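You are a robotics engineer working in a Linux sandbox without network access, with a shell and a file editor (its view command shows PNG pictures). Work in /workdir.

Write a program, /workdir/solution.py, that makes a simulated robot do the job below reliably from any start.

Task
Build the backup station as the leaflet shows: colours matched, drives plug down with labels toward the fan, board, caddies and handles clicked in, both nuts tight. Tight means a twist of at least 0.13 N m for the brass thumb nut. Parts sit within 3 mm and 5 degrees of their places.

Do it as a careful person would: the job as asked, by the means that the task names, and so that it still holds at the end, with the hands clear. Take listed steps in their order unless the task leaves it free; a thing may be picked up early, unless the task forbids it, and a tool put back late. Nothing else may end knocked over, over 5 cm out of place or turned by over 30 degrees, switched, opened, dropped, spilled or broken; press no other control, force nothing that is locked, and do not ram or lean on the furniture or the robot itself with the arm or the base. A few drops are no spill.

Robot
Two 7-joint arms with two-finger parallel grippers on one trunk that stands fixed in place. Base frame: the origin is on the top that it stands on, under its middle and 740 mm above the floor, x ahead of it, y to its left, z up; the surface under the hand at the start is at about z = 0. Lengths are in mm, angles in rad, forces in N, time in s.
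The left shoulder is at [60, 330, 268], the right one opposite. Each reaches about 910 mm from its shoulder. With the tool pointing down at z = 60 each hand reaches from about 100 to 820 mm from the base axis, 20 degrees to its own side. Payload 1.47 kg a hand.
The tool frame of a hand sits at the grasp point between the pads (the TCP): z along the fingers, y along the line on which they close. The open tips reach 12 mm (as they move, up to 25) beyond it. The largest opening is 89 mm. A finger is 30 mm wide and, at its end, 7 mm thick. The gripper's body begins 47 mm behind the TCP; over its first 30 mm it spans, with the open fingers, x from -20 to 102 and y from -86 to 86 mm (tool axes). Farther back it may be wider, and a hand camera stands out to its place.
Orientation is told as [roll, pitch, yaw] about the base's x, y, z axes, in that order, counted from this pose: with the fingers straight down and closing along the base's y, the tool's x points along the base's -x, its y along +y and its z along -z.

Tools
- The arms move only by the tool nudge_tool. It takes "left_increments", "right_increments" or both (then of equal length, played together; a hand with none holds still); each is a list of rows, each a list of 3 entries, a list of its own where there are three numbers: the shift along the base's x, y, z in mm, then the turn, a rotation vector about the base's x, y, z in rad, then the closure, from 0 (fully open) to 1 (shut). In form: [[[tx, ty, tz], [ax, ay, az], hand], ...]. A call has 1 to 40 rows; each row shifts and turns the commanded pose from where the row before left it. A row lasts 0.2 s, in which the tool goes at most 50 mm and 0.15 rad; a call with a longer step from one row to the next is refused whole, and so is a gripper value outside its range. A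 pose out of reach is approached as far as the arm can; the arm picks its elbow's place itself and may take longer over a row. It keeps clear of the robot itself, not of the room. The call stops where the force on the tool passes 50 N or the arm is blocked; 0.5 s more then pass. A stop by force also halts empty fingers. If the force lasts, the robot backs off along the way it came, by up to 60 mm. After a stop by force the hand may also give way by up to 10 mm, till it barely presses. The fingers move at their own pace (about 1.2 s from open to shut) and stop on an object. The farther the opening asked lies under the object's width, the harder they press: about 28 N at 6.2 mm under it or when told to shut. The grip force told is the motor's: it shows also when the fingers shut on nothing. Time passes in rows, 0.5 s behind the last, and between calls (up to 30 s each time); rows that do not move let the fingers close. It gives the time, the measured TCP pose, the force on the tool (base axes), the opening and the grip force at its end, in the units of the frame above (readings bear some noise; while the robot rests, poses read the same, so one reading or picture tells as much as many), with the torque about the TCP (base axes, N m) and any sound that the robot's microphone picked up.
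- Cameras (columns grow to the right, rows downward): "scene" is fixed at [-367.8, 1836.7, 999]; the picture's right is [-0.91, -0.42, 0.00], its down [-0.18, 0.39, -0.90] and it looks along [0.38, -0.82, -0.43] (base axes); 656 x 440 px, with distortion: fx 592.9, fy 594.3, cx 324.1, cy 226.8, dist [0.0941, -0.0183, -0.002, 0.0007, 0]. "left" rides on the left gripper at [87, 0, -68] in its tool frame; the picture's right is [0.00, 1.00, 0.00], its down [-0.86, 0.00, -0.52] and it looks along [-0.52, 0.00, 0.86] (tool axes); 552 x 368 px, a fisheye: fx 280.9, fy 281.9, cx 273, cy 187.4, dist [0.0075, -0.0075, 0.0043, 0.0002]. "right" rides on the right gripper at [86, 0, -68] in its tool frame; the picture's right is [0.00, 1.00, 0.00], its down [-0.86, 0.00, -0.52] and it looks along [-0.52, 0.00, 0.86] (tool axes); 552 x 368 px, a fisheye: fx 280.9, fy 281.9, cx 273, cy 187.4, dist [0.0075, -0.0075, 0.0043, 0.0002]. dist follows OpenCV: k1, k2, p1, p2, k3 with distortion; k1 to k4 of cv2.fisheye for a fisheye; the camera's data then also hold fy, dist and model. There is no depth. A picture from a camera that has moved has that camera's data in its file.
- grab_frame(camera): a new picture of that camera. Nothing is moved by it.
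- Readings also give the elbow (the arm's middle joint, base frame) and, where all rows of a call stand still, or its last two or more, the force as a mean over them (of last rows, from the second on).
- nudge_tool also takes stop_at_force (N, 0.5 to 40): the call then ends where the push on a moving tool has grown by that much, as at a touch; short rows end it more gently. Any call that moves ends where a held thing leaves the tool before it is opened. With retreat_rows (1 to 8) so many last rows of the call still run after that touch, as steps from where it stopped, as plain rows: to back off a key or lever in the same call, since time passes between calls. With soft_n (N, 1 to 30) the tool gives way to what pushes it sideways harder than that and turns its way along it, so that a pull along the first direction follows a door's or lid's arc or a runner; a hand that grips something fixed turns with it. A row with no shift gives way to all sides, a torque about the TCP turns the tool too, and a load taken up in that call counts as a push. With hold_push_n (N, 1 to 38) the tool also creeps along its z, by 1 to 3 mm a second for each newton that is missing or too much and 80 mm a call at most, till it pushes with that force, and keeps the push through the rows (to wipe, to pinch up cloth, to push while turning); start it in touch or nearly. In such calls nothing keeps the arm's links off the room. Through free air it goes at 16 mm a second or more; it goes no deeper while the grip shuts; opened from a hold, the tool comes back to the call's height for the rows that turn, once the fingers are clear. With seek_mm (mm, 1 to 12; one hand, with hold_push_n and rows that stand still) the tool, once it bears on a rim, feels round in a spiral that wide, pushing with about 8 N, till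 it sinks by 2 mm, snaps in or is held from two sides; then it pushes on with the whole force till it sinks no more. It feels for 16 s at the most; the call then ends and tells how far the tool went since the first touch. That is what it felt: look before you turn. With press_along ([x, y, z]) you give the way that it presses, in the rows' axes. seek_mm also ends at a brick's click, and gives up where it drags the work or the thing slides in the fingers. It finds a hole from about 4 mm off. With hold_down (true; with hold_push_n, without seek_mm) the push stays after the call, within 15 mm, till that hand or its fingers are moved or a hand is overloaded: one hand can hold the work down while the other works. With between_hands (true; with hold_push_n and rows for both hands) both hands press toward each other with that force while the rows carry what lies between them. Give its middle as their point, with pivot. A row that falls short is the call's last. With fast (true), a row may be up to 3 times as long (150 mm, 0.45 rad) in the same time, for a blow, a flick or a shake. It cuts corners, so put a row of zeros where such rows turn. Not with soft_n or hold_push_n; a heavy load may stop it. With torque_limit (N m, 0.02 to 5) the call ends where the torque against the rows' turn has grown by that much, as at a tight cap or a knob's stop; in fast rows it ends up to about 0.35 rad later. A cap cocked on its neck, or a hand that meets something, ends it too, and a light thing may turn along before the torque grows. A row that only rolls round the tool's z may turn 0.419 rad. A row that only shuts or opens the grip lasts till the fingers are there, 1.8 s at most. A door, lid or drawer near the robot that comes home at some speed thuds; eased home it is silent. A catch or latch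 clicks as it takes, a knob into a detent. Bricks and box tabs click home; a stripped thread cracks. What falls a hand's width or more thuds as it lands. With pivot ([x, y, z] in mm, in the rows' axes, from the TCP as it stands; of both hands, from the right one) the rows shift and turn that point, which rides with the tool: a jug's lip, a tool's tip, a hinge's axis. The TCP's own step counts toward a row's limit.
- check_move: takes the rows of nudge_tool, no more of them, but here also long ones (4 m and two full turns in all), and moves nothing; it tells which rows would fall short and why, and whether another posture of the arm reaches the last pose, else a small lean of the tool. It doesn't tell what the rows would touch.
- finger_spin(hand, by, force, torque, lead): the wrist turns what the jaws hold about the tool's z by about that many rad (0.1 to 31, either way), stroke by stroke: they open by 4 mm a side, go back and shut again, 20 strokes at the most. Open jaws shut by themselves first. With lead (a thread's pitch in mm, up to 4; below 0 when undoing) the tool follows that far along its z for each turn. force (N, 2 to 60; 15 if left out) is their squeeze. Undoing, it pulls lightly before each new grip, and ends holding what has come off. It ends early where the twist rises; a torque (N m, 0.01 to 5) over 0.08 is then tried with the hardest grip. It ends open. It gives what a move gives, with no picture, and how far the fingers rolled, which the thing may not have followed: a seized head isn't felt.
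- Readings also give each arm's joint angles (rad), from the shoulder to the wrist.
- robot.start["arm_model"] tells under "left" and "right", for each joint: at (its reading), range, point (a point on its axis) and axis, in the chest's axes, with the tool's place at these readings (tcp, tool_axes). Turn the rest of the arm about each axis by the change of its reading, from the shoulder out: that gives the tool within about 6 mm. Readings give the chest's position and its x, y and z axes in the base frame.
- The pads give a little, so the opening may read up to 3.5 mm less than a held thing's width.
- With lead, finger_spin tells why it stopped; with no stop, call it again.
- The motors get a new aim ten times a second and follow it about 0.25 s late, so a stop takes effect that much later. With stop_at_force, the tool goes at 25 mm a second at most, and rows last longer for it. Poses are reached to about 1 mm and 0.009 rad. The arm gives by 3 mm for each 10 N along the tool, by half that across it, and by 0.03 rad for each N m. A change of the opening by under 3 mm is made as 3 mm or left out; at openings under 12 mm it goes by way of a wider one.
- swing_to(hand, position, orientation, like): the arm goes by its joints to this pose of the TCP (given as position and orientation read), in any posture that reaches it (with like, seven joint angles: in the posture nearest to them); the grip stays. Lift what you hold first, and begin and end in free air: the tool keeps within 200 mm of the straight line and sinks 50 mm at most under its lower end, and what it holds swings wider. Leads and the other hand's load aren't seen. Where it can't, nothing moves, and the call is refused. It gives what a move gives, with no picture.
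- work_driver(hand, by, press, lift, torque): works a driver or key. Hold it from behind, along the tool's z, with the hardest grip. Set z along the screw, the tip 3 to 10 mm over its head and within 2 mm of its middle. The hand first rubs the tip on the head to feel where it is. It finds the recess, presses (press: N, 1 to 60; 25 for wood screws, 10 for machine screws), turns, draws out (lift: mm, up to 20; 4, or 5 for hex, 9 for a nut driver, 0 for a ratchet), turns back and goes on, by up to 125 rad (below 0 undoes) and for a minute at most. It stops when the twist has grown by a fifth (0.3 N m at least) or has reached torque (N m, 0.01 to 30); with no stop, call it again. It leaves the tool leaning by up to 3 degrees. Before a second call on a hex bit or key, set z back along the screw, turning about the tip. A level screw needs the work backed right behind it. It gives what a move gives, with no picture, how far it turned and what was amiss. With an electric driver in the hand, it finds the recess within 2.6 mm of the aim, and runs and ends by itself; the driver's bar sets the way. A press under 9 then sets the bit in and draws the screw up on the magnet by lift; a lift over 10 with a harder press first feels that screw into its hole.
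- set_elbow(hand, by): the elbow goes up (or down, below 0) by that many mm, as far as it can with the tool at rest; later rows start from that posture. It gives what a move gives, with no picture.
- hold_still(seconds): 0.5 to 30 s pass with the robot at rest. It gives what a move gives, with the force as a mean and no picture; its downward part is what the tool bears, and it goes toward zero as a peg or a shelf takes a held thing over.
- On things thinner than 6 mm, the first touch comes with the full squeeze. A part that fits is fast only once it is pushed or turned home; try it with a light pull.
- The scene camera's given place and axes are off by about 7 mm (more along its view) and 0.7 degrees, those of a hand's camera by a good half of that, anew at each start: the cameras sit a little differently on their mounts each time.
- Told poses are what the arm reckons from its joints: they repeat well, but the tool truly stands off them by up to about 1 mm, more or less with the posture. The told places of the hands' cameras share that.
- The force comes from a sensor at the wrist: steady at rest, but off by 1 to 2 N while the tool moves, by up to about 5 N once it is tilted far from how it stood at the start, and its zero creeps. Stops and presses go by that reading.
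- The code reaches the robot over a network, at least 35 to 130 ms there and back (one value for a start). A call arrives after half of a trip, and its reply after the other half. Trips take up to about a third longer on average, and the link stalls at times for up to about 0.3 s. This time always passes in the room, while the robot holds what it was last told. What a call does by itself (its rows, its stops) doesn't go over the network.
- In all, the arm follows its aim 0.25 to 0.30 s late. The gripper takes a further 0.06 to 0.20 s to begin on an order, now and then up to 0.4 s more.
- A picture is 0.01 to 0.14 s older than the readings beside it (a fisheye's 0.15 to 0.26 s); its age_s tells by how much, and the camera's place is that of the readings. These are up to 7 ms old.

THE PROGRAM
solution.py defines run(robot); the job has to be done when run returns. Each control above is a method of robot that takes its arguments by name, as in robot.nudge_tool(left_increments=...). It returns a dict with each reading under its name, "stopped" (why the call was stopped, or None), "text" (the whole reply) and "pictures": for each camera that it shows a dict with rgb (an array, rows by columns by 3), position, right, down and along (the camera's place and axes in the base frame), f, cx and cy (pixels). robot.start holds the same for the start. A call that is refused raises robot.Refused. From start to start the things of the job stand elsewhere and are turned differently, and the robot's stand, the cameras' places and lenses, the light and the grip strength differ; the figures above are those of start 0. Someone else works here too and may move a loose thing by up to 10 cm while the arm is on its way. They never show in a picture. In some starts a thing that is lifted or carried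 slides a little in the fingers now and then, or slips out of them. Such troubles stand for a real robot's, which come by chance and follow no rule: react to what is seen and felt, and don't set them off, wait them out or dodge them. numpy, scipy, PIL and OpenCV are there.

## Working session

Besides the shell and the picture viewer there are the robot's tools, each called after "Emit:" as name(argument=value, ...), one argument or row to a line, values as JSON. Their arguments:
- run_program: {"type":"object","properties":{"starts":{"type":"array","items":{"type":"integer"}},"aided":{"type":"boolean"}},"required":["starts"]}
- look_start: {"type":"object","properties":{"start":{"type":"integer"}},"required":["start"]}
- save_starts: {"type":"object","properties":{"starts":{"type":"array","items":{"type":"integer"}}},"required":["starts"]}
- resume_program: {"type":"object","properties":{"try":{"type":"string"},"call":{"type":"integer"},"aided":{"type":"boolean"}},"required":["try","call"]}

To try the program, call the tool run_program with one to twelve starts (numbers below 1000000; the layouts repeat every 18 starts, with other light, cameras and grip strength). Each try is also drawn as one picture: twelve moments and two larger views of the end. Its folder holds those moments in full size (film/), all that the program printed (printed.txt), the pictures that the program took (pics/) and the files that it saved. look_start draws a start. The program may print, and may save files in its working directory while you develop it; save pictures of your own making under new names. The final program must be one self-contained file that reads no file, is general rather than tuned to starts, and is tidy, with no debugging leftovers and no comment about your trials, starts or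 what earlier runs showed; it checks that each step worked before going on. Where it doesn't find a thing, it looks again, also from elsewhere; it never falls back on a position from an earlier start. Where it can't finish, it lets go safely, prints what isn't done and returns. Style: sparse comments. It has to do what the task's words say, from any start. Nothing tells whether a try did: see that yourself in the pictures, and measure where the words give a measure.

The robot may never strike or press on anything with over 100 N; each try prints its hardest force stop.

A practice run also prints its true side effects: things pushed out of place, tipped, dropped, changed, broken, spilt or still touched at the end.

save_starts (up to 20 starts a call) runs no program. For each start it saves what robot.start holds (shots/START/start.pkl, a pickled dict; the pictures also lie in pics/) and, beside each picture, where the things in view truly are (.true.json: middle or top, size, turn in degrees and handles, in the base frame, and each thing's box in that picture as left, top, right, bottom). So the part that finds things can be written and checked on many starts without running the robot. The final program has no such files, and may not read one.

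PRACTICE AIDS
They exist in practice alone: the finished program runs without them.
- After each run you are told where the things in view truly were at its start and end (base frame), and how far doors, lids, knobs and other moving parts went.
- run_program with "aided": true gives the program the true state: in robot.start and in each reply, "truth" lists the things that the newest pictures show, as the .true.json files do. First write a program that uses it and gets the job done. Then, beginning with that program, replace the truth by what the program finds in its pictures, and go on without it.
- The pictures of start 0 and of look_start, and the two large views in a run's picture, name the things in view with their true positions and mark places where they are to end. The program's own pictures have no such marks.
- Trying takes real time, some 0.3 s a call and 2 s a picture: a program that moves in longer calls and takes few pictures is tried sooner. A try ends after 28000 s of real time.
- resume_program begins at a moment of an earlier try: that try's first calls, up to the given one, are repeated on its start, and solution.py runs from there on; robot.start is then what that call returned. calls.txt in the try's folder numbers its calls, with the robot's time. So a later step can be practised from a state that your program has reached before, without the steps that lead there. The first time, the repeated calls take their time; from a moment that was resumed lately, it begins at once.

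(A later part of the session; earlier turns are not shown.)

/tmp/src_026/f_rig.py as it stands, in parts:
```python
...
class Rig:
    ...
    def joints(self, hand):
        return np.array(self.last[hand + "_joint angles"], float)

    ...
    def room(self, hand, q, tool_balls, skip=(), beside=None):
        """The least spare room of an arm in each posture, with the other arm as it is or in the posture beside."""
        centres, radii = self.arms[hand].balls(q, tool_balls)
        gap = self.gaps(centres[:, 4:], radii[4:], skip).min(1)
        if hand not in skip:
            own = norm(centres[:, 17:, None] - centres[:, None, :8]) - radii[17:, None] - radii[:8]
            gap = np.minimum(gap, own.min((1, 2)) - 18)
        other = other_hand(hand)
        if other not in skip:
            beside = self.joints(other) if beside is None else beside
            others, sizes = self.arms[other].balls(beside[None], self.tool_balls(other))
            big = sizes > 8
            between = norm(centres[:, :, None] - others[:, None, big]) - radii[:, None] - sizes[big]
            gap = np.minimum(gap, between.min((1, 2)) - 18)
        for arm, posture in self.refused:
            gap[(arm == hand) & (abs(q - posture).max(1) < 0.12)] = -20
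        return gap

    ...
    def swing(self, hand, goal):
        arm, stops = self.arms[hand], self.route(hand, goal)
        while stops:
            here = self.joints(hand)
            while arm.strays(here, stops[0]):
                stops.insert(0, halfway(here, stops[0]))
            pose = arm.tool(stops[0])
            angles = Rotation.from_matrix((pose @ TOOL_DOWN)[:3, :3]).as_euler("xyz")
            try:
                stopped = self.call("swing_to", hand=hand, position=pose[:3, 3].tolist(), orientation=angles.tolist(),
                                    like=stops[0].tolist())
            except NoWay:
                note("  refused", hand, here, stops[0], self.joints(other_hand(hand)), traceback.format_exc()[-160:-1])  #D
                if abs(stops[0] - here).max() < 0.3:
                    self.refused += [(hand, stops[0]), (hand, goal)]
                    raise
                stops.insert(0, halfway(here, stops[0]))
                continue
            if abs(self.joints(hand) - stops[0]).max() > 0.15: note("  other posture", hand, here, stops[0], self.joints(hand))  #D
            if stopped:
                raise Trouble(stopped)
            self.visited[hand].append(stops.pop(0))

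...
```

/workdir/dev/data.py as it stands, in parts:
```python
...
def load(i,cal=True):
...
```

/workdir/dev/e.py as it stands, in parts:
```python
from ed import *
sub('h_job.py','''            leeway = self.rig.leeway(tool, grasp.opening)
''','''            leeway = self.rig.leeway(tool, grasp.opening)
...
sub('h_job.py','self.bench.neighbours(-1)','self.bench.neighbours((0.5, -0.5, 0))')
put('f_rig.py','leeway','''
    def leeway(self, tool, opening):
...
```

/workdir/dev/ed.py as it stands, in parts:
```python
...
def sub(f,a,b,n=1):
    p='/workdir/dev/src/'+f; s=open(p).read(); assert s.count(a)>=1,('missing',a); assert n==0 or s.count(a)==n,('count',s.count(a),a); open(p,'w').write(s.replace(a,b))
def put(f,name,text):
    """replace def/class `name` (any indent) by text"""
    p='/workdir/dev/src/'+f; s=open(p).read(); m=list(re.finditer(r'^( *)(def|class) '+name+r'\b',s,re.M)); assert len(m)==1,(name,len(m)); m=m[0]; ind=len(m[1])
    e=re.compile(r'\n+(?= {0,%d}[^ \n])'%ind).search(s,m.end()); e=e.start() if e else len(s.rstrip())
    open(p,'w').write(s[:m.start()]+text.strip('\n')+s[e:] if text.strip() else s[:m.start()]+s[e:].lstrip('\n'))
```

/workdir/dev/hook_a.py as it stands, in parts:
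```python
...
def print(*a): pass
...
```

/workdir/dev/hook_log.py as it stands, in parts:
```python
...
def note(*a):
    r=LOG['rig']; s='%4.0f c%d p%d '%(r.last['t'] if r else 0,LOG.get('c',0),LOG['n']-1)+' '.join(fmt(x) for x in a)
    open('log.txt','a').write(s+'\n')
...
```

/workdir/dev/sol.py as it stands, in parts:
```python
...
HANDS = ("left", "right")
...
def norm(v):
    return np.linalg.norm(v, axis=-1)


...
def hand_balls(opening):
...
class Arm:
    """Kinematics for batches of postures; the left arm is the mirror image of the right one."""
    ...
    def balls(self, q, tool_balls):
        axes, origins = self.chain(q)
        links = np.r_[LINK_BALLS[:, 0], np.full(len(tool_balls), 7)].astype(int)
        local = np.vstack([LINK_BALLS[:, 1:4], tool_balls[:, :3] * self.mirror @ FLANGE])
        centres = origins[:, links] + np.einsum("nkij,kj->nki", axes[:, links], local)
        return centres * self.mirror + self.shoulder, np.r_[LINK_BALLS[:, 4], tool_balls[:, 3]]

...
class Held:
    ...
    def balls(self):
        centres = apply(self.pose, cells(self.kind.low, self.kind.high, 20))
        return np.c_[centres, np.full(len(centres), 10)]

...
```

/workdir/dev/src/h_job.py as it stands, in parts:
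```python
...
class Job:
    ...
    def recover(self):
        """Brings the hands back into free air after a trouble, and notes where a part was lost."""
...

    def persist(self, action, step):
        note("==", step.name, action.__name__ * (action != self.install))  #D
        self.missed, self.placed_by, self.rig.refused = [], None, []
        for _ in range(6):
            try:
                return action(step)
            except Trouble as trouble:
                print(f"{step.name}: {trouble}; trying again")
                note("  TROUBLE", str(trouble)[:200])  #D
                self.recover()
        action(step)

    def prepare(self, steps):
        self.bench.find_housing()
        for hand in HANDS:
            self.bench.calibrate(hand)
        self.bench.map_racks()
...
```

```bash
cd /workdir/dev; awk '/== green handle/,/== yellow handle/' ../runs/026_start135/log.txt | grep -v "other posture\|^ *raise\|^ *\^\|^ *~\|^ *File" | cut -c1-260 | head -50; grep -h -A3 "refused" ../runs/026_*/log.txt | grep -v "  refused \|raise\|^--" | grep -o "swing_to was.*" | sed 's/[0-9.]\+/N/g' | sort | uniq -c | cut -c1-300
```

```text
 857 c611 p88 == green handle 
 857 c611 p88   candidates [[0.49 [185.4 309.8]]]
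 857 c611 p88   choice 4.66 [left True 2.00]
 865 c613 p88   refused left [0.39 -0.79 -0.28 2.56 1.34 0.25 -1.62] [1.18 -0.82 -0.55 2.82 2.70 -1.11 -2.85] [0.73 0.25 -0.04 1.90 0.01 1.00 2.10] py", line 927, in call
<run_path>.NoWay: swing_to was refused: it found no way there; nothing moved
 866 c614 p88   refused left [0.81 -0.82 -0.42 2.71 1.95 -0.44 -2.15] [1.18 -0.82 -0.55 2.82 2.70 -1.11 -2.85] [0.73 0.25 -0.04 1.90 0.01 1.00 2.10] py", line 927, in call
<run_path>.NoWay: swing_to was refused: it found no way there; nothing moved
 868 c615 p88   refused left [1.02 -0.83 -0.49 2.77 2.30 -0.78 -2.48] [1.18 -0.82 -0.55 2.82 2.70 -1.11 -2.85] [0.73 0.25 -0.04 1.90 0.01 1.00 2.10] py", line 927, in call
<run_path>.NoWay: swing_to was refused: it found no way there; nothing moved
 869 c616 p88   refused left [1.12 -0.84 -0.53 2.80 2.48 -0.95 -2.64] [1.18 -0.82 -0.55 2.82 2.70 -1.11 -2.85] [0.73 0.25 -0.04 1.90 0.01 1.00 2.10] py", line 927, in call
<run_path>.NoWay: swing_to was refused: it found no way there; nothing moved
 869 c616 p88   TROUBLE swing_to was refused: it found no way there; nothing moved
 873 c621 p90   candidates [[0.49 [185.4 309.8]]]
 873 c621 p90   choice 4.23 [left True 2.00]
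 879 c622 p90   refused left [1.12 -0.84 -0.53 2.80 2.48 -0.96 -2.64] [1.32 -0.90 -0.61 2.84 2.63 -1.16 -2.71] [0.73 0.25 -0.04 1.90 0.01 1.00 2.10] py", line 927, in call
<run_path>.NoWay: swing_to was refused: it found no way there; nothing moved
 879 c622 p90   TROUBLE swing_to was refused: it found no way there; nothing moved
 883 c627 p92   candidates [[0.49 [185.4 309.8]]]
 883 c627 p92   choice 5.61 [left True 2.00]
 902 c633 p92   refused left [2.06 0.37 -2.08 2.80 -1.44 -1.07 0.77] [2.44 0.75 -2.66 2.81 -2.77 -1.06 1.92] [-0.24 -0.83 0.06 2.33 0.04 1.64 -0.20] py", line 927, in call
<run_path>.NoWay: swing_to was refused: it found no way there; nothing moved
 904 c634 p92   refused left [2.17 0.62 -2.31 2.81 -2.07 -1.12 1.30] [2.44 0.75 -2.66 2.81 -2.77 -1.06 1.92] [-0.24 -0.83 0.06 2.33 0.04 1.64 -0.20] py", line 927, in call
<run_path>.NoWay: swing_to was refused: it found no way there; nothing moved
 905 c635 p92   refused left [2.21 0.74 -2.44 2.83 -2.37 -1.14 1.52] [2.44 0.75 -2.66 2.81 -2.77 -1.06 1.92] [-0.24 -0.83 0.06 2.33 0.04 1.64 -0.20] py", line 927, in call
<run_path>.NoWay: swing_to was refused: it found no way there; nothing moved
 906 c636 p92   refused left [2.22 0.80 -2.49 2.83 -2.52 -1.15 1.62] [2.44 0.75 -2.66 2.81 -2.77 -1.06 1.92] [-0.24 -0.83 0.06 2.33 0.04 1.64 -0.20] py", line 927, in call
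<run_path>.NoWay: swing_to was refused: it found no way there; nothing moved
 906 c636 p92   TROUBLE swing_to was refused: it found no way there; nothing moved
 911 c642 p94   candidates [[0.49 [185.4 309.8]]]
 911 c642 p94   choice 4.79 [left True 2.00]
 918 c644 p94   refused left [2.38 0.81 -2.67 2.62 -2.68 -1.34 1.83] [2.62 0.69 -2.76 2.79 -2.86 -1.02 2.08] [-0.24 -0.83 0.06 2.33 0.04 1.64 -0.20] py", line 927, in call
<run_path>.NoWay: swing_to was refused: it found no way there; nothing moved
 919 c645 p94   refused left [2.36 0.80 -2.65 2.72 -2.71 -1.22 1.83] [2.62 0.69 -2.76 2.79 -2.86 -1.02 2.08] [-0.24 -0.83 0.06 2.33 0.04 1.64 -0.20] py", line 927, in call
<run_path>.NoWay: swing_to was refused: it found no way there; nothing moved
 919 c645 p94   TROUBLE swing_to was refused: it found no way there; nothing moved
 923 c650 p96   candidates [[0.49 [185.4 309.8]]]
 923 c650 p96   choice 4.73 [left True 2.00]
 929 c651 p96   refused left [2.36 0.80 -2.65 2.72 -2.71 -1.22 1.83] [2.28 0.82 -2.59 2.82 -2.70 -1.11 1.77] [-0.24 -0.83 0.06 2.33 0.04 1.64 -0.20] py", line 927, in call
<run_path>.NoWay: swing_to was refused: it found no way there; nothing moved
 929 c651 p96   TROUBLE swing_to was refused: it found no way there; nothing moved
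 933 c656 p98   candidates [[0.49 [185.4 309.8]]]
 933 c656 p98   choice 4.90 [left True 2.00]
 940 c658 p98   refused left [2.21 0.91 -2.66 2.66 -2.76 -1.35 1.73] [2.14 0.90 -2.53 2.84 -2.63 -1.16 1.63] [-0.24 -0.83 0.06 2.33 0.04 1.64 -0.20] py", line 927, in call
<run_path>.NoWay: swing_to was refused: it found no way there; nothing moved
 940 c658 p98   TROUBLE swing_to was refused: it found no way there; nothing moved
 944 c663 p100   candidates [[0.49 [185.4 309.8]]]
 944 c663 p100   choice 14.3 [right False 0.00]
 966 c672 p101   close right - 0.52 0.99 <181.2 309.5 7.5|-1811 669 1811>
 970 c675 p102   close right - 0.44 1.00 <181.4 309.4 7.5|-1808 673 1807>
 976 c678 p102   trim 2 <0.1 0.3 -0.3|-1 2 -0>
     32 swing_to was refused: it found no way there; nothing moved
```

```bash
cd /workdir/dev; cat > t3.py <<'E'
from state import *
ok=[];bad=[]
for d in sorted(glob.glob('/workdir/runs/02[356]_*')):
    k=max(int(f.split('state')[1][:-4]) for f in glob.glob(d+'/state*.pkl')); rd=pickle.load(open(d+'/state%d.pkl'%k,'rb'))[0]
    arms={h:Arm(rd['start'],h) for h in HANDS}
    vis=[(h,q) for h in HANDS for q in rd['visited'][h]]; ok+=vis
    for l in open(d+'/log.txt'):
        if '  refused ' in l:
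            a=[np.array(x.split(),float) for x in re.findall(r'\[(.*?)\]',l)]; h=l.split('refused ')[1].split()[0]
            bad.append((d[-3:],h,a[0],a[1],min(abs(q-a[1]).max() for hh,q in vis if hh==h)<0.03))
def own(h,q):
    c,r=arms[h].balls(q[None],hand_balls(88.9)); c=c[0]; o=norm(c[14:,None]-c[None,:9])-r[14:,None]-r[:9]; a=o[3:,:8]; i,j=np.unravel_index(a.argmin(),a.shape); b=o[:3,:7]
    return round(a.min()),int(i+17),int(j),round(b.min())
seen=set()
for d,h,a,q,later in bad:
    if not later and tuple(q) not in seen: seen.add(tuple(q)); print(d,h,q,own(h,q))
print('accepted')
O=sorted([(own(h,q),h,tuple(q.round(2))) for h,q in ok])
for o in O[:25]: print(o[0],o[1],np.array(o[2]))
print(np.sort([q[3] for h,q in ok])[-20:].round(2))
E
./py t3.py
```

```text
118 right [ 1.68 -0.4  -0.36  2.14  2.7  -1.33 -1.71] (156, 33, 6, 191)
122 right [ 0.11 -0.27  0.34  2.44  0.11  0.95 -2.46] (204, 56, 4, 142)
122 right [-0.43 -0.42  0.62  2.48 -1.27 -0.06 -0.65] (138, 17, 4, 111)
135 left [ 1.18 -0.82 -0.55  2.82  2.7  -1.11 -2.85] (18, 55, 3, 88)
135 left [ 1.32 -0.9  -0.61  2.84  2.63 -1.16 -2.71] (18, 55, 3, 84)
135 left [ 2.44  0.75 -2.66  2.81 -2.77 -1.06  1.92] (18, 55, 3, 90)
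135 left [ 2.62  0.69 -2.76  2.79 -2.86 -1.02  2.08] (20, 55, 3, 93)
135 left [ 2.28  0.82 -2.59  2.82 -2.7  -1.11  1.77] (18, 55, 3, 88)
135 left [ 2.14  0.9  -2.53  2.84 -2.63 -1.16  1.63] (18, 55, 3, 84)
accepted
(19, 56, 4, 96) right [-0.08 -1.28  0.34  2.73  0.32  1.67 -2.69]
(19, 56, 4, 96) right [-0.08 -1.28  0.34  2.73  0.32  1.67 -2.69]
(19, 56, 4, 96) right [-0.08 -1.28  0.34  2.73  0.32  1.67 -2.69]
(19, 56, 4, 96) right [-0.08 -1.28  0.34  2.73  0.32  1.67 -2.69]
(19, 56, 4, 96) right [-0.08 -1.28  0.34  2.73  0.32  1.67 -2.69]
(19, 56, 4, 96) right [-0.08 -1.28  0.34  2.73  0.32  1.67 -2.69]
(21, 56, 4, 130) right [-0.11 -0.68  0.44  2.48 -2.86 -1.31  0.57]
(24, 33, 4, 110) right [ 0.04 -0.45  0.    2.69 -2.85 -0.91 -1.71]
(24, 55, 4, 88) right [-0.66 -0.7   0.37  2.76 -2.72 -0.82  2.52]
(25, 55, 3, 97) left [ 1.78 -0.7  -0.52  2.77  2.76 -1.04 -2.49]
(27, 55, 3, 97) left [ 1.78 -0.69 -0.53  2.76  2.76 -1.03 -2.49]
(30, 48, 4, 100) right [-1.17 -0.48  0.84  2.51 -2.72 -1.01  1.74]
(30, 54, 3, 107) left [ 2.5   0.75 -2.71  2.71 -2.77 -1.18  1.96]
(31, 56, 3, 97) right [-0.77 -1.21 -0.11  2.76 -0.11  1.58 -2.62]
(31, 56, 4, 100) right [-0.16 -1.22  0.28  2.73  0.26  1.62  2.69]
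(32, 33, 3, 103) left [ 1.71 -0.71 -0.67  2.73  2.66 -1.06  2.7 ]
(33, 55, 3, 89) left [ 2.33  0.75 -2.55  2.82 -2.57 -1.1   1.72]
(35, 55, 3, 101) left [ 2.09 -0.66 -0.56  2.74  2.75 -1.02 -2.53]
(36, 54, 3, 114) left [ 2.19  0.92 -2.65  2.66 -2.75 -1.35  1.72]
(36, 55, 3, 101) left [ 0.84 -0.74 -0.47  2.74  2.72 -1.03 -2.4 ]
(36, 56, 3, 115) right [ 2.06 -0.67 -0.7   2.66  2.67 -1.08  0.14]
(37, 56, 3, 116) right [ 2.05 -0.67 -0.71  2.65  2.67 -1.08  0.13]
(38, 56, 3, 113) right [ 1.97 -0.69 -0.68  2.67  2.67 -1.08  0.07]
(38, 56, 3, 116) right [ 2.07 -0.66 -0.71  2.65  2.67 -1.08  0.14]
(41, 54, 3, 112) left [ 0.92 -0.62 -0.83  2.68  2.72 -1.16 -2.63]
[2.8  2.8  2.8  2.8  2.8  2.8  2.8  2.8  2.8  2.81 2.82 2.82 2.82 2.82 2.82 2.84 2.85 2.86 2.86 2.86]
```

```bash
cd /workdir/dev; cat > e1.py <<'E'
from ed import *
sub('f_rig.py','own.min((1, 2)) - 18','own.min((1, 2)) - 27')
put('h_job.py','persist','''
    def persist(self, action, step):
        note("==", step.name, action.__name__ * (action != self.install))  #D
        self.missed, self.placed_by, self.rig.refused, setbacks = [], None, [], 0
        while True:
            try:
                if setbacks:
                    self.recover()
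                return action(step)
            except Trouble as trouble:
                note("  TROUBLE", str(trouble)[:200])  #D
                setbacks += 1 if isinstance(trouble, NoWay) else 3
                if setbacks > 21:
                    raise
                print(f"{step.name}: {trouble}; trying again")
''')
sub('f_rig.py',', traceback.format_exc()[-160:-1])',')')
sub('f_rig.py','abs(self.joints(hand) - stops[0]).max() > 0.15','abs(self.joints(hand) - stops[0]).max() > 0.5')
E
./py e1.py;  ./mk hook_log.py hook_a.py; for s in 136 154; do grep -v "other posture" ../runs/026_start$s/log.txt | grep -B8 -A12 "  missed" | cut -c1-200; echo; done;  grep -v "other posture" ../runs/026_start135/log.txt | grep -B8 -A8 "  lost" | cut -c1-200
```

```text
  76 c49 p15   choice 14.1 [right False 0.00]
  76 c49 p15 == nut at the fan end set_aside
  76 c49 p15   candidates [[0.77 [333.0 -233.6]] [0.59 [519.2 -43.3]] [0.49 [242.6 372.7]] [0.48 [237.2 304.1]] [0.39 [230.1 330.8]]]
  76 c49 p15   choice 14.1 [right False 0.00]
 112 c53 p16   close right - 0.98 0.83 <518.7 -42.7 -0.0|-0 -0 -0>
 112 c53 p16   choice 17.3 [right False 0.00]
 116 c57 p17   close right - 0.98 0.87 <518.9 -42.8 -0.0|-0 -0 -0>
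 123 c62 p17   trim 1 <0.1 0.1 -0.4|1 -2 1>
 124 c63 p17   missed 0.00
 126 c64 p17   TROUBLE the fingers missed it
 135 c70 p19   candidates [[0.77 [333.0 -233.6]] [0.59 [519.2 -43.3]] [0.49 [242.6 372.7]] [0.48 [237.2 304.1]] [0.39 [230.1 330.8]]]
 135 c70 p19   choice 14.6 [right False 0.00]
 143 c74 p20   close right - 0.79 0.93 <524.0 -86.6 -0.0|-0 0 0>
 143 c74 p20   choice 17.0 [right False 0.00]
 147 c78 p21   close right - 0.78 0.88 <524.1 -86.8 -0.0|-0 -0 -0>
 156 c85 p21   trim 0 <-0.0 0.3 -1.1|-3 1 -4>
 158 c86 p21   taken 157.6 16.8 <-0.0 0.0 1.0|-0 -0 -0>
 172 c96 p23   choice 0.64 [left True 0.00]
 172 c96 p23   relocate <200.0 20.0 0.0|0 0 3142> 0.20 0.20 1.00
 181 c99 p23   refused right [0.21 -0.21 0.40 1.94 1.41 0.35 -0.53] [0.83 0.33 0.62 1.87 2.73 -1.12 -0.92] [-0.40 -0.76 -0.00 2.29 -0.01 1.61 -0.40] py", line 927, in call
    raise NoWay(f"{name} was refused: {refusal}") from None

1065 c708 p106   close left - 0.79 0.92 <175.1 372.1 7.1|43 -1571 43>
1067 c709 p106     ! nudge_tool {'left hand out of reach, approached as far as the arm can': "row 2 (row 2: the arm would meet the robot's body; short by 14.0 mm and 0.0 rad)"}
1068 c710 p106     ! nudge_tool {'left hand out of reach, approached as far as the arm can': "row 1 (row 1: the arm would meet the robot's body; short by 4.0 mm and 0.0 rad)"}
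1069 c711 p106     ! nudge_tool {'left hand out of reach, approached as far as the arm can': "row 1 (row 1: the arm would meet the robot's body; short by 31.0 mm and 0.0 rad)"}
1070 c712 p106     ! nudge_tool {'left hand out of reach, approached as far as the arm can': "row 1 (row 1: the arm would meet the robot's body; short by 31.0 mm and 0.0 rad)"}
1071 c713 p106     ! nudge_tool {'left hand out of reach, approached as far as the arm can': "row 1 (row 1: the arm would meet the robot's body; short by 31.0 mm and 0.0 rad)"}
1071 c714 p106     ! nudge_tool {'left hand out of reach, approached as far as the arm can': "row 1 (row 1: the arm would meet the robot's body; short by 31.0 mm and 0.0 rad)"}
1071 c714 p106   trim 0 <0.4 -0.1 -30.7|2 -2 2>
1073 c715 p106   missed 0.00
1075 c716 p106   TROUBLE the fingers missed it
1084 c723 p108   candidates [[0.67 [250.9 340.3]] [0.21 [453.3 -369.4]]]
1084 c723 p108   choice 18.3 [left False 0.00]
1096 c729 p109   close left - 0.90 0.92 <175.4 372.3 7.4|39 -1571 39>
1096 c729 p109   choice 33.9 [left False 0.00]
1103 c733 p110   close left - 0.91 1.00 <174.6 372.0 7.5|38 -1571 38>
1107 c736 p111   close left - 0.70 1.00 <174.9 372.0 7.3|39 -1570 39>
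1111 c738 p111   trim 3 <-0.2 0.1 0.5|-0 2 0>
1113 c739 p111   taken 1112.6 78.8 <0.3 -0.0 -0.2|-0 0 0>
1128 c748 p113   choice 0.88 [left True 0.00]
1128 c748 p113   relocate <320.0 120.0 0.0|0 0 -1571> 0.64 0.64 -0.00
1144 c754 p113   candidates [[0.60 [250.9 340.3]]]

1574 c976 p144   close right - 0.87 1.00 <680.3 -327.9 -0.0|-0 0 0>
1578 c979 p145   close right - 0.83 0.85 <680.2 -327.4 -0.0|-0 0 0>
1582 c982 p145   trim 2 <0.2 -0.1 0.2|3 -0 3>
1583 c983 p145   taken 1583.1 16.4 <-0.3 -0.0 -0.3|-0 0 -0>
1593 c991 p147   choice 0.87 [left True 0.00]
1593 c991 p147   relocate <320.0 0.0 0.0|0 0 1571> -0.20 -0.20 1.00
1605 c996 p147     ! nudge_tool {'stopped': ' the held thing left the tool'}
1605 c996 p147   TROUBLE stopped in row 7 (right hand): the held thing left the tool; the commanded pose is now the measured one
1607 c997 p147   lost 1607.0 0.00 <320.7 -0.4 15.5|3 -2 1565>
1614 c1003 p149   candidates [[0.64 [246.4 141.7]] [0.52 [349.4 148.2]] [0.48 [298.1 143.3]] [0.48 [680.7 -326.6]] [0.46 [523.5 460.8]]]
1614 c1003 p149   choice 0.77 [right True 0.00]
1625 c1007 p150   close right - 0.74 1.00 <327.0 -6.2 8.4|628 1478 -628>
1625 c1007 p150   choice 12.4 [right False 0.00]
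1629 c1011 p151   close right - 0.86 0.89 <334.3 -13.5 8.4|-1751 739 1751>
1629 c1011 p151   choice 12.7 [right False 0.00]
1636 c1015 p152   close right - 0.82 0.85 <326.6 -6.6 8.4|635 1476 -635>
1636 c1015 p152   choice 12.7 [right False 0.00]
```

```bash
cd /workdir/dev; wc -l src/*.py; cat mk sm st
```

```text
   102 src/a_geo.py
   148 src/b_arm.py
   248 src/c_view.py
    70 src/d_parts.py
   307 src/e_find.py
   294 src/f_rig.py
   210 src/g_bench.py
   591 src/h_job.py
  1970 total
#!/bin/bash
# mk [hooks] | mk final: concatenate src/*.py to dev/sol.py and solution.py
cd /workdir/dev; first=1; for f in src/*.py; do [ $first = 1 ] || printf '\n\n'; first=0; cat $f; done > sol.py
if [ "$1" = final ]; then grep -v '#D$' sol.py > ../solution.py; exit; fi
cp sol.py ../solution.py
if [ -n "$1" ]; then printf '\n\n' >> ../solution.py; cat "$@" >> ../solution.py; fi
#!/bin/bash
# sm RUNPREFIX: troubles per start
for d in ../runs/$1*; do echo -n "$(basename $d | cut -c10-): "; ./lg $d | awk '/ == /{s=$4" "$5" "$6" "$7} /TROUBLE/{t=$0; sub(/.*TROUBLE /,"",t); sub(/.*\): /,"",t); print s": "substr(t,1,45)} /ALL DONE|FAILED/{print $3" "$4}' | uniq -c | sed -E 's/^ *1 //; s/^ *//; s/ +/ /g' | tr '\n' ';'; echo " stuck $(./lg $d | grep -c ' stuck ')"; done
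#!/bin/bash
# st RUN 'step regex' : log lines of these steps
./lg ../runs/$1* | awk -v p="$2" '/ == /{on=($0~p)} on' | cut -c1-${3:-150}
```

```bash
cd /workdir/dev; cat src/a_geo.py src/b_arm.py
```

```text
"""Builds the backup station: board, filter, fan, caddies, drives, handles, lid and nuts."""
import contextlib
import copy
import itertools

import cv2
import numpy as np
from scipy.spatial.transform import Rotation

HANDS = ("left", "right")
PI = np.pi


# ---------------------------------------------------------------- geometry

def shift(x=0.0, y=0.0, z=0.0):
    pose = np.eye(4)
    pose[:3, 3] = x, y, z
    return pose


def turn(x=0.0, y=0.0, z=0.0):
    pose = np.eye(4)
    pose[:3, :3] = cv2.Rodrigues(np.array([x, y, z], float))[0]
    return pose


def twist(step):
    return shift(*step[:3]) @ turn(*step[3:6])


def twists(steps):
    poses = np.tile(np.eye(4), (len(steps), 1, 1))
    poses[:, :3, 3], poses[:, :3, :3] = steps[:, :3], Rotation.from_rotvec(steps[:, 3:]).as_matrix()
    return poses


def inv(pose):
    return np.linalg.inv(pose)


def rotvec(pose):
    return Rotation.from_matrix(pose[..., :3, :3]).as_rotvec()


def offset(pose):
    return np.r_[pose[:3, 3], rotvec(pose)]


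def heading(pose):
    return np.arctan2(pose[1, 0], pose[0, 0])


def upright(pose):
    return pose[2, 2] > 0.7


def apply(pose, points):
    return np.asarray(points, float) @ np.swapaxes(pose[..., :3, :3], -1, -2) + pose[..., None, :3, 3]


def blend(a, b, t):
    pose = turn(*(t * rotvec(b @ inv(a)))) @ a
    pose[:3, 3] = (1 - t) * a[:3, 3] + t * b[:3, 3]
    return pose


def norm(v):
    return np.linalg.norm(v, axis=-1)


def unit(v):
    return v / np.maximum(norm(v), 1e-9)[..., None]


def apart(a, b):
    return norm(a[:3, 3] - b[:3, 3]), norm(rotvec(b @ inv(a)))


def waypoints(path):
    stops = [path[0]]
    for a, b in zip(path, path[1:]):
        count = int(max(np.divide(apart(a, b), (35, 0.2)))) + 1
        stops += [blend(a, b, (k + 1) / count) for k in range(count)]
    return stops


def lattice(*axes):
    return np.array(list(itertools.product(*axes)), float)


def cells(low, high, size):
    """The middles of the cells that a box falls into."""
    return lattice(*[np.linspace(a, b, 2 * int((b - a) / size) + 3)[1::2] for a, b in zip(low, high)])


def span(half, step):
    count = int(half / step)
    return np.arange(-count, count + 1) * step


TOOL_DOWN = turn(y=PI)
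# ---------------------------------------------------------------- arms

UPPER_ARM = np.array([52.5, 0, 293.0])
FOREARM = np.array([77.5, 0, -342.5])
WRIST = np.array([76.0, 0, -247.0])
FLANGE = np.diag([1.0, -1, -1])
STIFFNESS = np.array([1250, 1250, 830, 830, 830, 670, 670]) * 1000.0
# joints passed, centre in that joint's frame, radius
LINK_BALLS = np.array([
    (0, 0, 0, -225, 68), (0, 0, 0, -160, 52), (0, 0, 0, -80, 52), (0, 0, 0, 0, 55),
    (2, 0, 75, 0, 60), (2, 0, 75, 90, 58), (2, 0, 0, 110, 55), (3, 0, 0, 190, 52), (3, 15, 0, 245, 52),
    (4, 0, 0, 0, 54), (4, 0, -80, 0, 54), (4, 33, -82, -58, 46), (4, 70, -70, -110, 50), (4, 78, 0, -120, 48),
    (5, 0, 0, 160, 44), (5, 0, 0, 100, 44), (5, 0, 50, 60, 42), (5, 0, 58, 0, 46),
    (6, 0, -5, 0, 46), (6, 40, 0, 0, 44), (6, 76, 0, -5, 50), (6, 76, 0, -65, 44)], float)


def other_hand(hand):
    return HANDS[hand == "left"]


def tip_reach(opening):
    """How far the finger tips stand out beyond the TCP."""
    return np.sqrt(55.0 ** 2 - (opening / 2 - 9) ** 2) - 30


def hand_balls(opening):
    half, tip = opening / 2, tip_reach(opening)
    side = [(x, half + 3.5, tip - 4, 4) for x in (-11.5, -4, 4, 11.5)]
    side += [(x, half + 6.5, tip - back, 7) for x in (-8, 8) for back in (15, 28)]
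    side += [(x, half + 9, tip - 44, 9) for x in (-8, 8)]
    side += [(0, half + 25, tip - 60, 9), (0, 46 + 0.37 * opening, -40 - 0.32 * opening, 9),
             (0, 33, -64, 23), (0, 25, -95, 30), (0, 10, -135, 38)]
    middle = [(0, 0, -64, 23), (0, 0, -172, 48), (-38, 0, -97, 23), (-38, 0, -110, 23),
              (93, 0, -80, 22), (60, 0, -105, 11)]
    return np.vstack([side, np.multiply(side, (1, -1, 1, 1)), middle])


def halfway(a, b):
    """A stop between two postures at which the wrist is not straight."""
    return max((a + share * (b - a) for share in (0.5, 0.35, 0.65)), key=lambda q: min(abs(q[5]), 0.25))


def spin(axis, angles):
    i, j = (axis + 1) % 3, (axis + 2) % 3
    out = np.zeros(np.shape(angles) + (3, 3))
    out[..., axis, axis] = 1
    out[..., i, i] = out[..., j, j] = np.cos(angles)
    out[..., j, i] = np.sin(angles)
    out[..., i, j] = -out[..., j, i]
    return out


class Arm:
    """Kinematics for batches of postures; the left arm is the mirror image of the right one."""

    def __init__(self, start, hand):
        model = start["arm_model"][hand]
        self.shoulder = np.add(model["point"][0], start["chest position"])
        self.limits = np.array(model["range"])
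        self.mirror = np.array([1, np.sign(model["axis"][0][2]), 1])

    def chain(self, q):
        axes, origins = [np.tile(np.eye(3), (len(q), 1, 1))], [np.zeros((len(q), 3))]
        angles = (q - (0, 0, 0, PI, 0, 0, 0)) * (1, 1, 1, 1, -1, 1, -1)
        for joint in range(7):
            link = {3: UPPER_ARM, 4: FOREARM, 6: WRIST}.get(joint, np.zeros(3))
            origins.append(origins[-1] + axes[-1] @ link)
            axes.append(axes[-1] @ spin(2 - joint % 2, angles[:, joint]))
        return np.stack(axes, 1), np.stack(origins, 1)

    def local(self, pose):
        return ((pose[:3, 3] - self.shoulder) * self.mirror,
                (pose[:3, :3] * np.outer(self.mirror, self.mirror)) @ FLANGE)

    def balls(self, q, tool_balls):
        axes, origins = self.chain(q)
        links = np.r_[LINK_BALLS[:, 0], np.full(len(tool_balls), 7)].astype(int)
        local = np.vstack([LINK_BALLS[:, 1:4], tool_balls[:, :3] * self.mirror @ FLANGE])
        centres = origins[:, links] + np.einsum("nkij,kj->nki", axes[:, links], local)
        return centres * self.mirror + self.shoulder, np.r_[LINK_BALLS[:, 4], tool_balls[:, 3]]

    def tool(self, q):
        axes, origins = self.chain(q[None])
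        pose = shift(*(origins[0, 7] * self.mirror + self.shoulder))
        pose[:3, :3] = (axes[0, 7] @ FLANGE) * np.outer(self.mirror, self.mirror)
        return pose

    def strays(self, a, b):
        """Whether a run by joints is so wide that the robot might take a way of its own."""
        track = self.chain(np.linspace(a, b, 21))[1][:, 7]
        return (norm(track - np.linspace(track[0], track[-1], 21)).max() > 130 or abs(b - a)[:6].max() > 1.6
                or track[:, 2].min() < track[[0, -1], 2].min() - 35)

    def slack(self, q):
        return np.minimum(q - self.limits[:, 0], self.limits[:, 1] - q).min(-1)

    def solve(self, pose, lean, roll):
        """Joint angles for an elbow lean and a last joint angle, and how badly these two agree."""
        place, flange = self.local(pose)
        last = flange @ spin(2, roll)
        wrist = place - last @ WRIST
        cosine = (norm(wrist) ** 2 - norm(UPPER_ARM) ** 2 - norm(FOREARM) ** 2) / (2 * norm(UPPER_ARM) * norm(FOREARM))
        straight = np.arctan2(UPPER_ARM[0], UPPER_ARM[2]) - np.arctan2(FOREARM[0], FOREARM[2])
        bend = straight + np.arccos(np.clip(cosine, -1, 1))
        line = UPPER_ARM + spin(1, bend) @ FOREARM
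        upper = (spin(2, np.arctan2(wrist[..., 1], wrist[..., 0]))
                 @ spin(1, np.arctan2(norm(wrist[..., :2]), wrist[..., 2]))
                 @ spin(2, lean) @ spin(1, -np.arctan2(line[..., 0], line[..., 2])))
        rest = np.swapaxes(upper @ spin(1, bend), -1, -2) @ last
        q = np.stack([np.arctan2(upper[..., 1, 2], upper[..., 0, 2]), np.arccos(np.clip(upper[..., 2, 2], -1, 1)),
                      np.arctan2(upper[..., 2, 1], -upper[..., 2, 0]), bend + PI,
                      np.arctan2(rest[..., 0, 1], rest[..., 1, 1]), np.arctan2(-rest[..., 2, 0], rest[..., 2, 2]),
                      roll], -1)
        return q, np.where(abs(cosine) < 0.985, rest[..., 2, 1], np.nan)

    def postures(self, pose):
        """All postures for a tool pose, with the elbow's lean of each."""
        lean, roll = np.meshgrid(span(1.2, 0.1), np.linspace(*self.limits[6], 62), indexing="ij")
        miss = self.solve(pose, lean, roll)[1]
        i, j = np.nonzero(miss[:, :-1] * miss[:, 1:] < 0)
        roots = roll[i, j] + (roll[0, 1] - roll[0, 0]) * miss[i, j] / (miss[i, j] - miss[i, j + 1])
        q = self.solve(pose, lean[i, j], roots)[0]
        twin = q * (1, -1, 1, 1, 1, 1, 1)
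        twin[:, [0, 2]] = twin[:, [0, 2]] % (2 * PI) - PI
        return np.vstack([q, twin]), np.tile(lean[i, j], 2)

    def hinges(self, q):
        """Each joint's axis and the tool's travel per turn about it, and the tool's axes and place."""
        axes, origins = self.chain(q)
        hinge = np.stack([axes[:, k + 1, :, 2 - k % 2] * (-1 if k in (4, 6) else 1) for k in range(7)], 1)
        return hinge, np.cross(hinge, origins[:, 7:] - origins[:, 1:]), axes[:, 7], origins[:, 7]

    def give(self, q):
        """How far the tool yields to each newton on it."""
        _, travel, axes, _ = self.hinges(q[None])
        travel, along = travel[0] * self.mirror, axes[0, :, 2] * self.mirror
        return travel.T / STIFFNESS @ travel + 0.15 * (np.eye(3) + np.outer(along, along))

    def follow(self, q, pose):
        """The postures that a short straight move to the pose leads to."""
        place, flange = self.local(pose)
        for _ in range(3):
            hinge, travel, axes, origin = self.hinges(q)
            slope = np.concatenate([travel / 300, hinge], 2)
            error = np.c_[(place - origin) / 300, rotvec(flange @ np.swapaxes(axes, 1, 2))]
            gram = np.swapaxes(slope, 1, 2) @ slope + 1e-3 * np.eye(6)
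            q = q + (slope @ np.linalg.solve(gram, error[..., None]))[..., 0]
        return q
```

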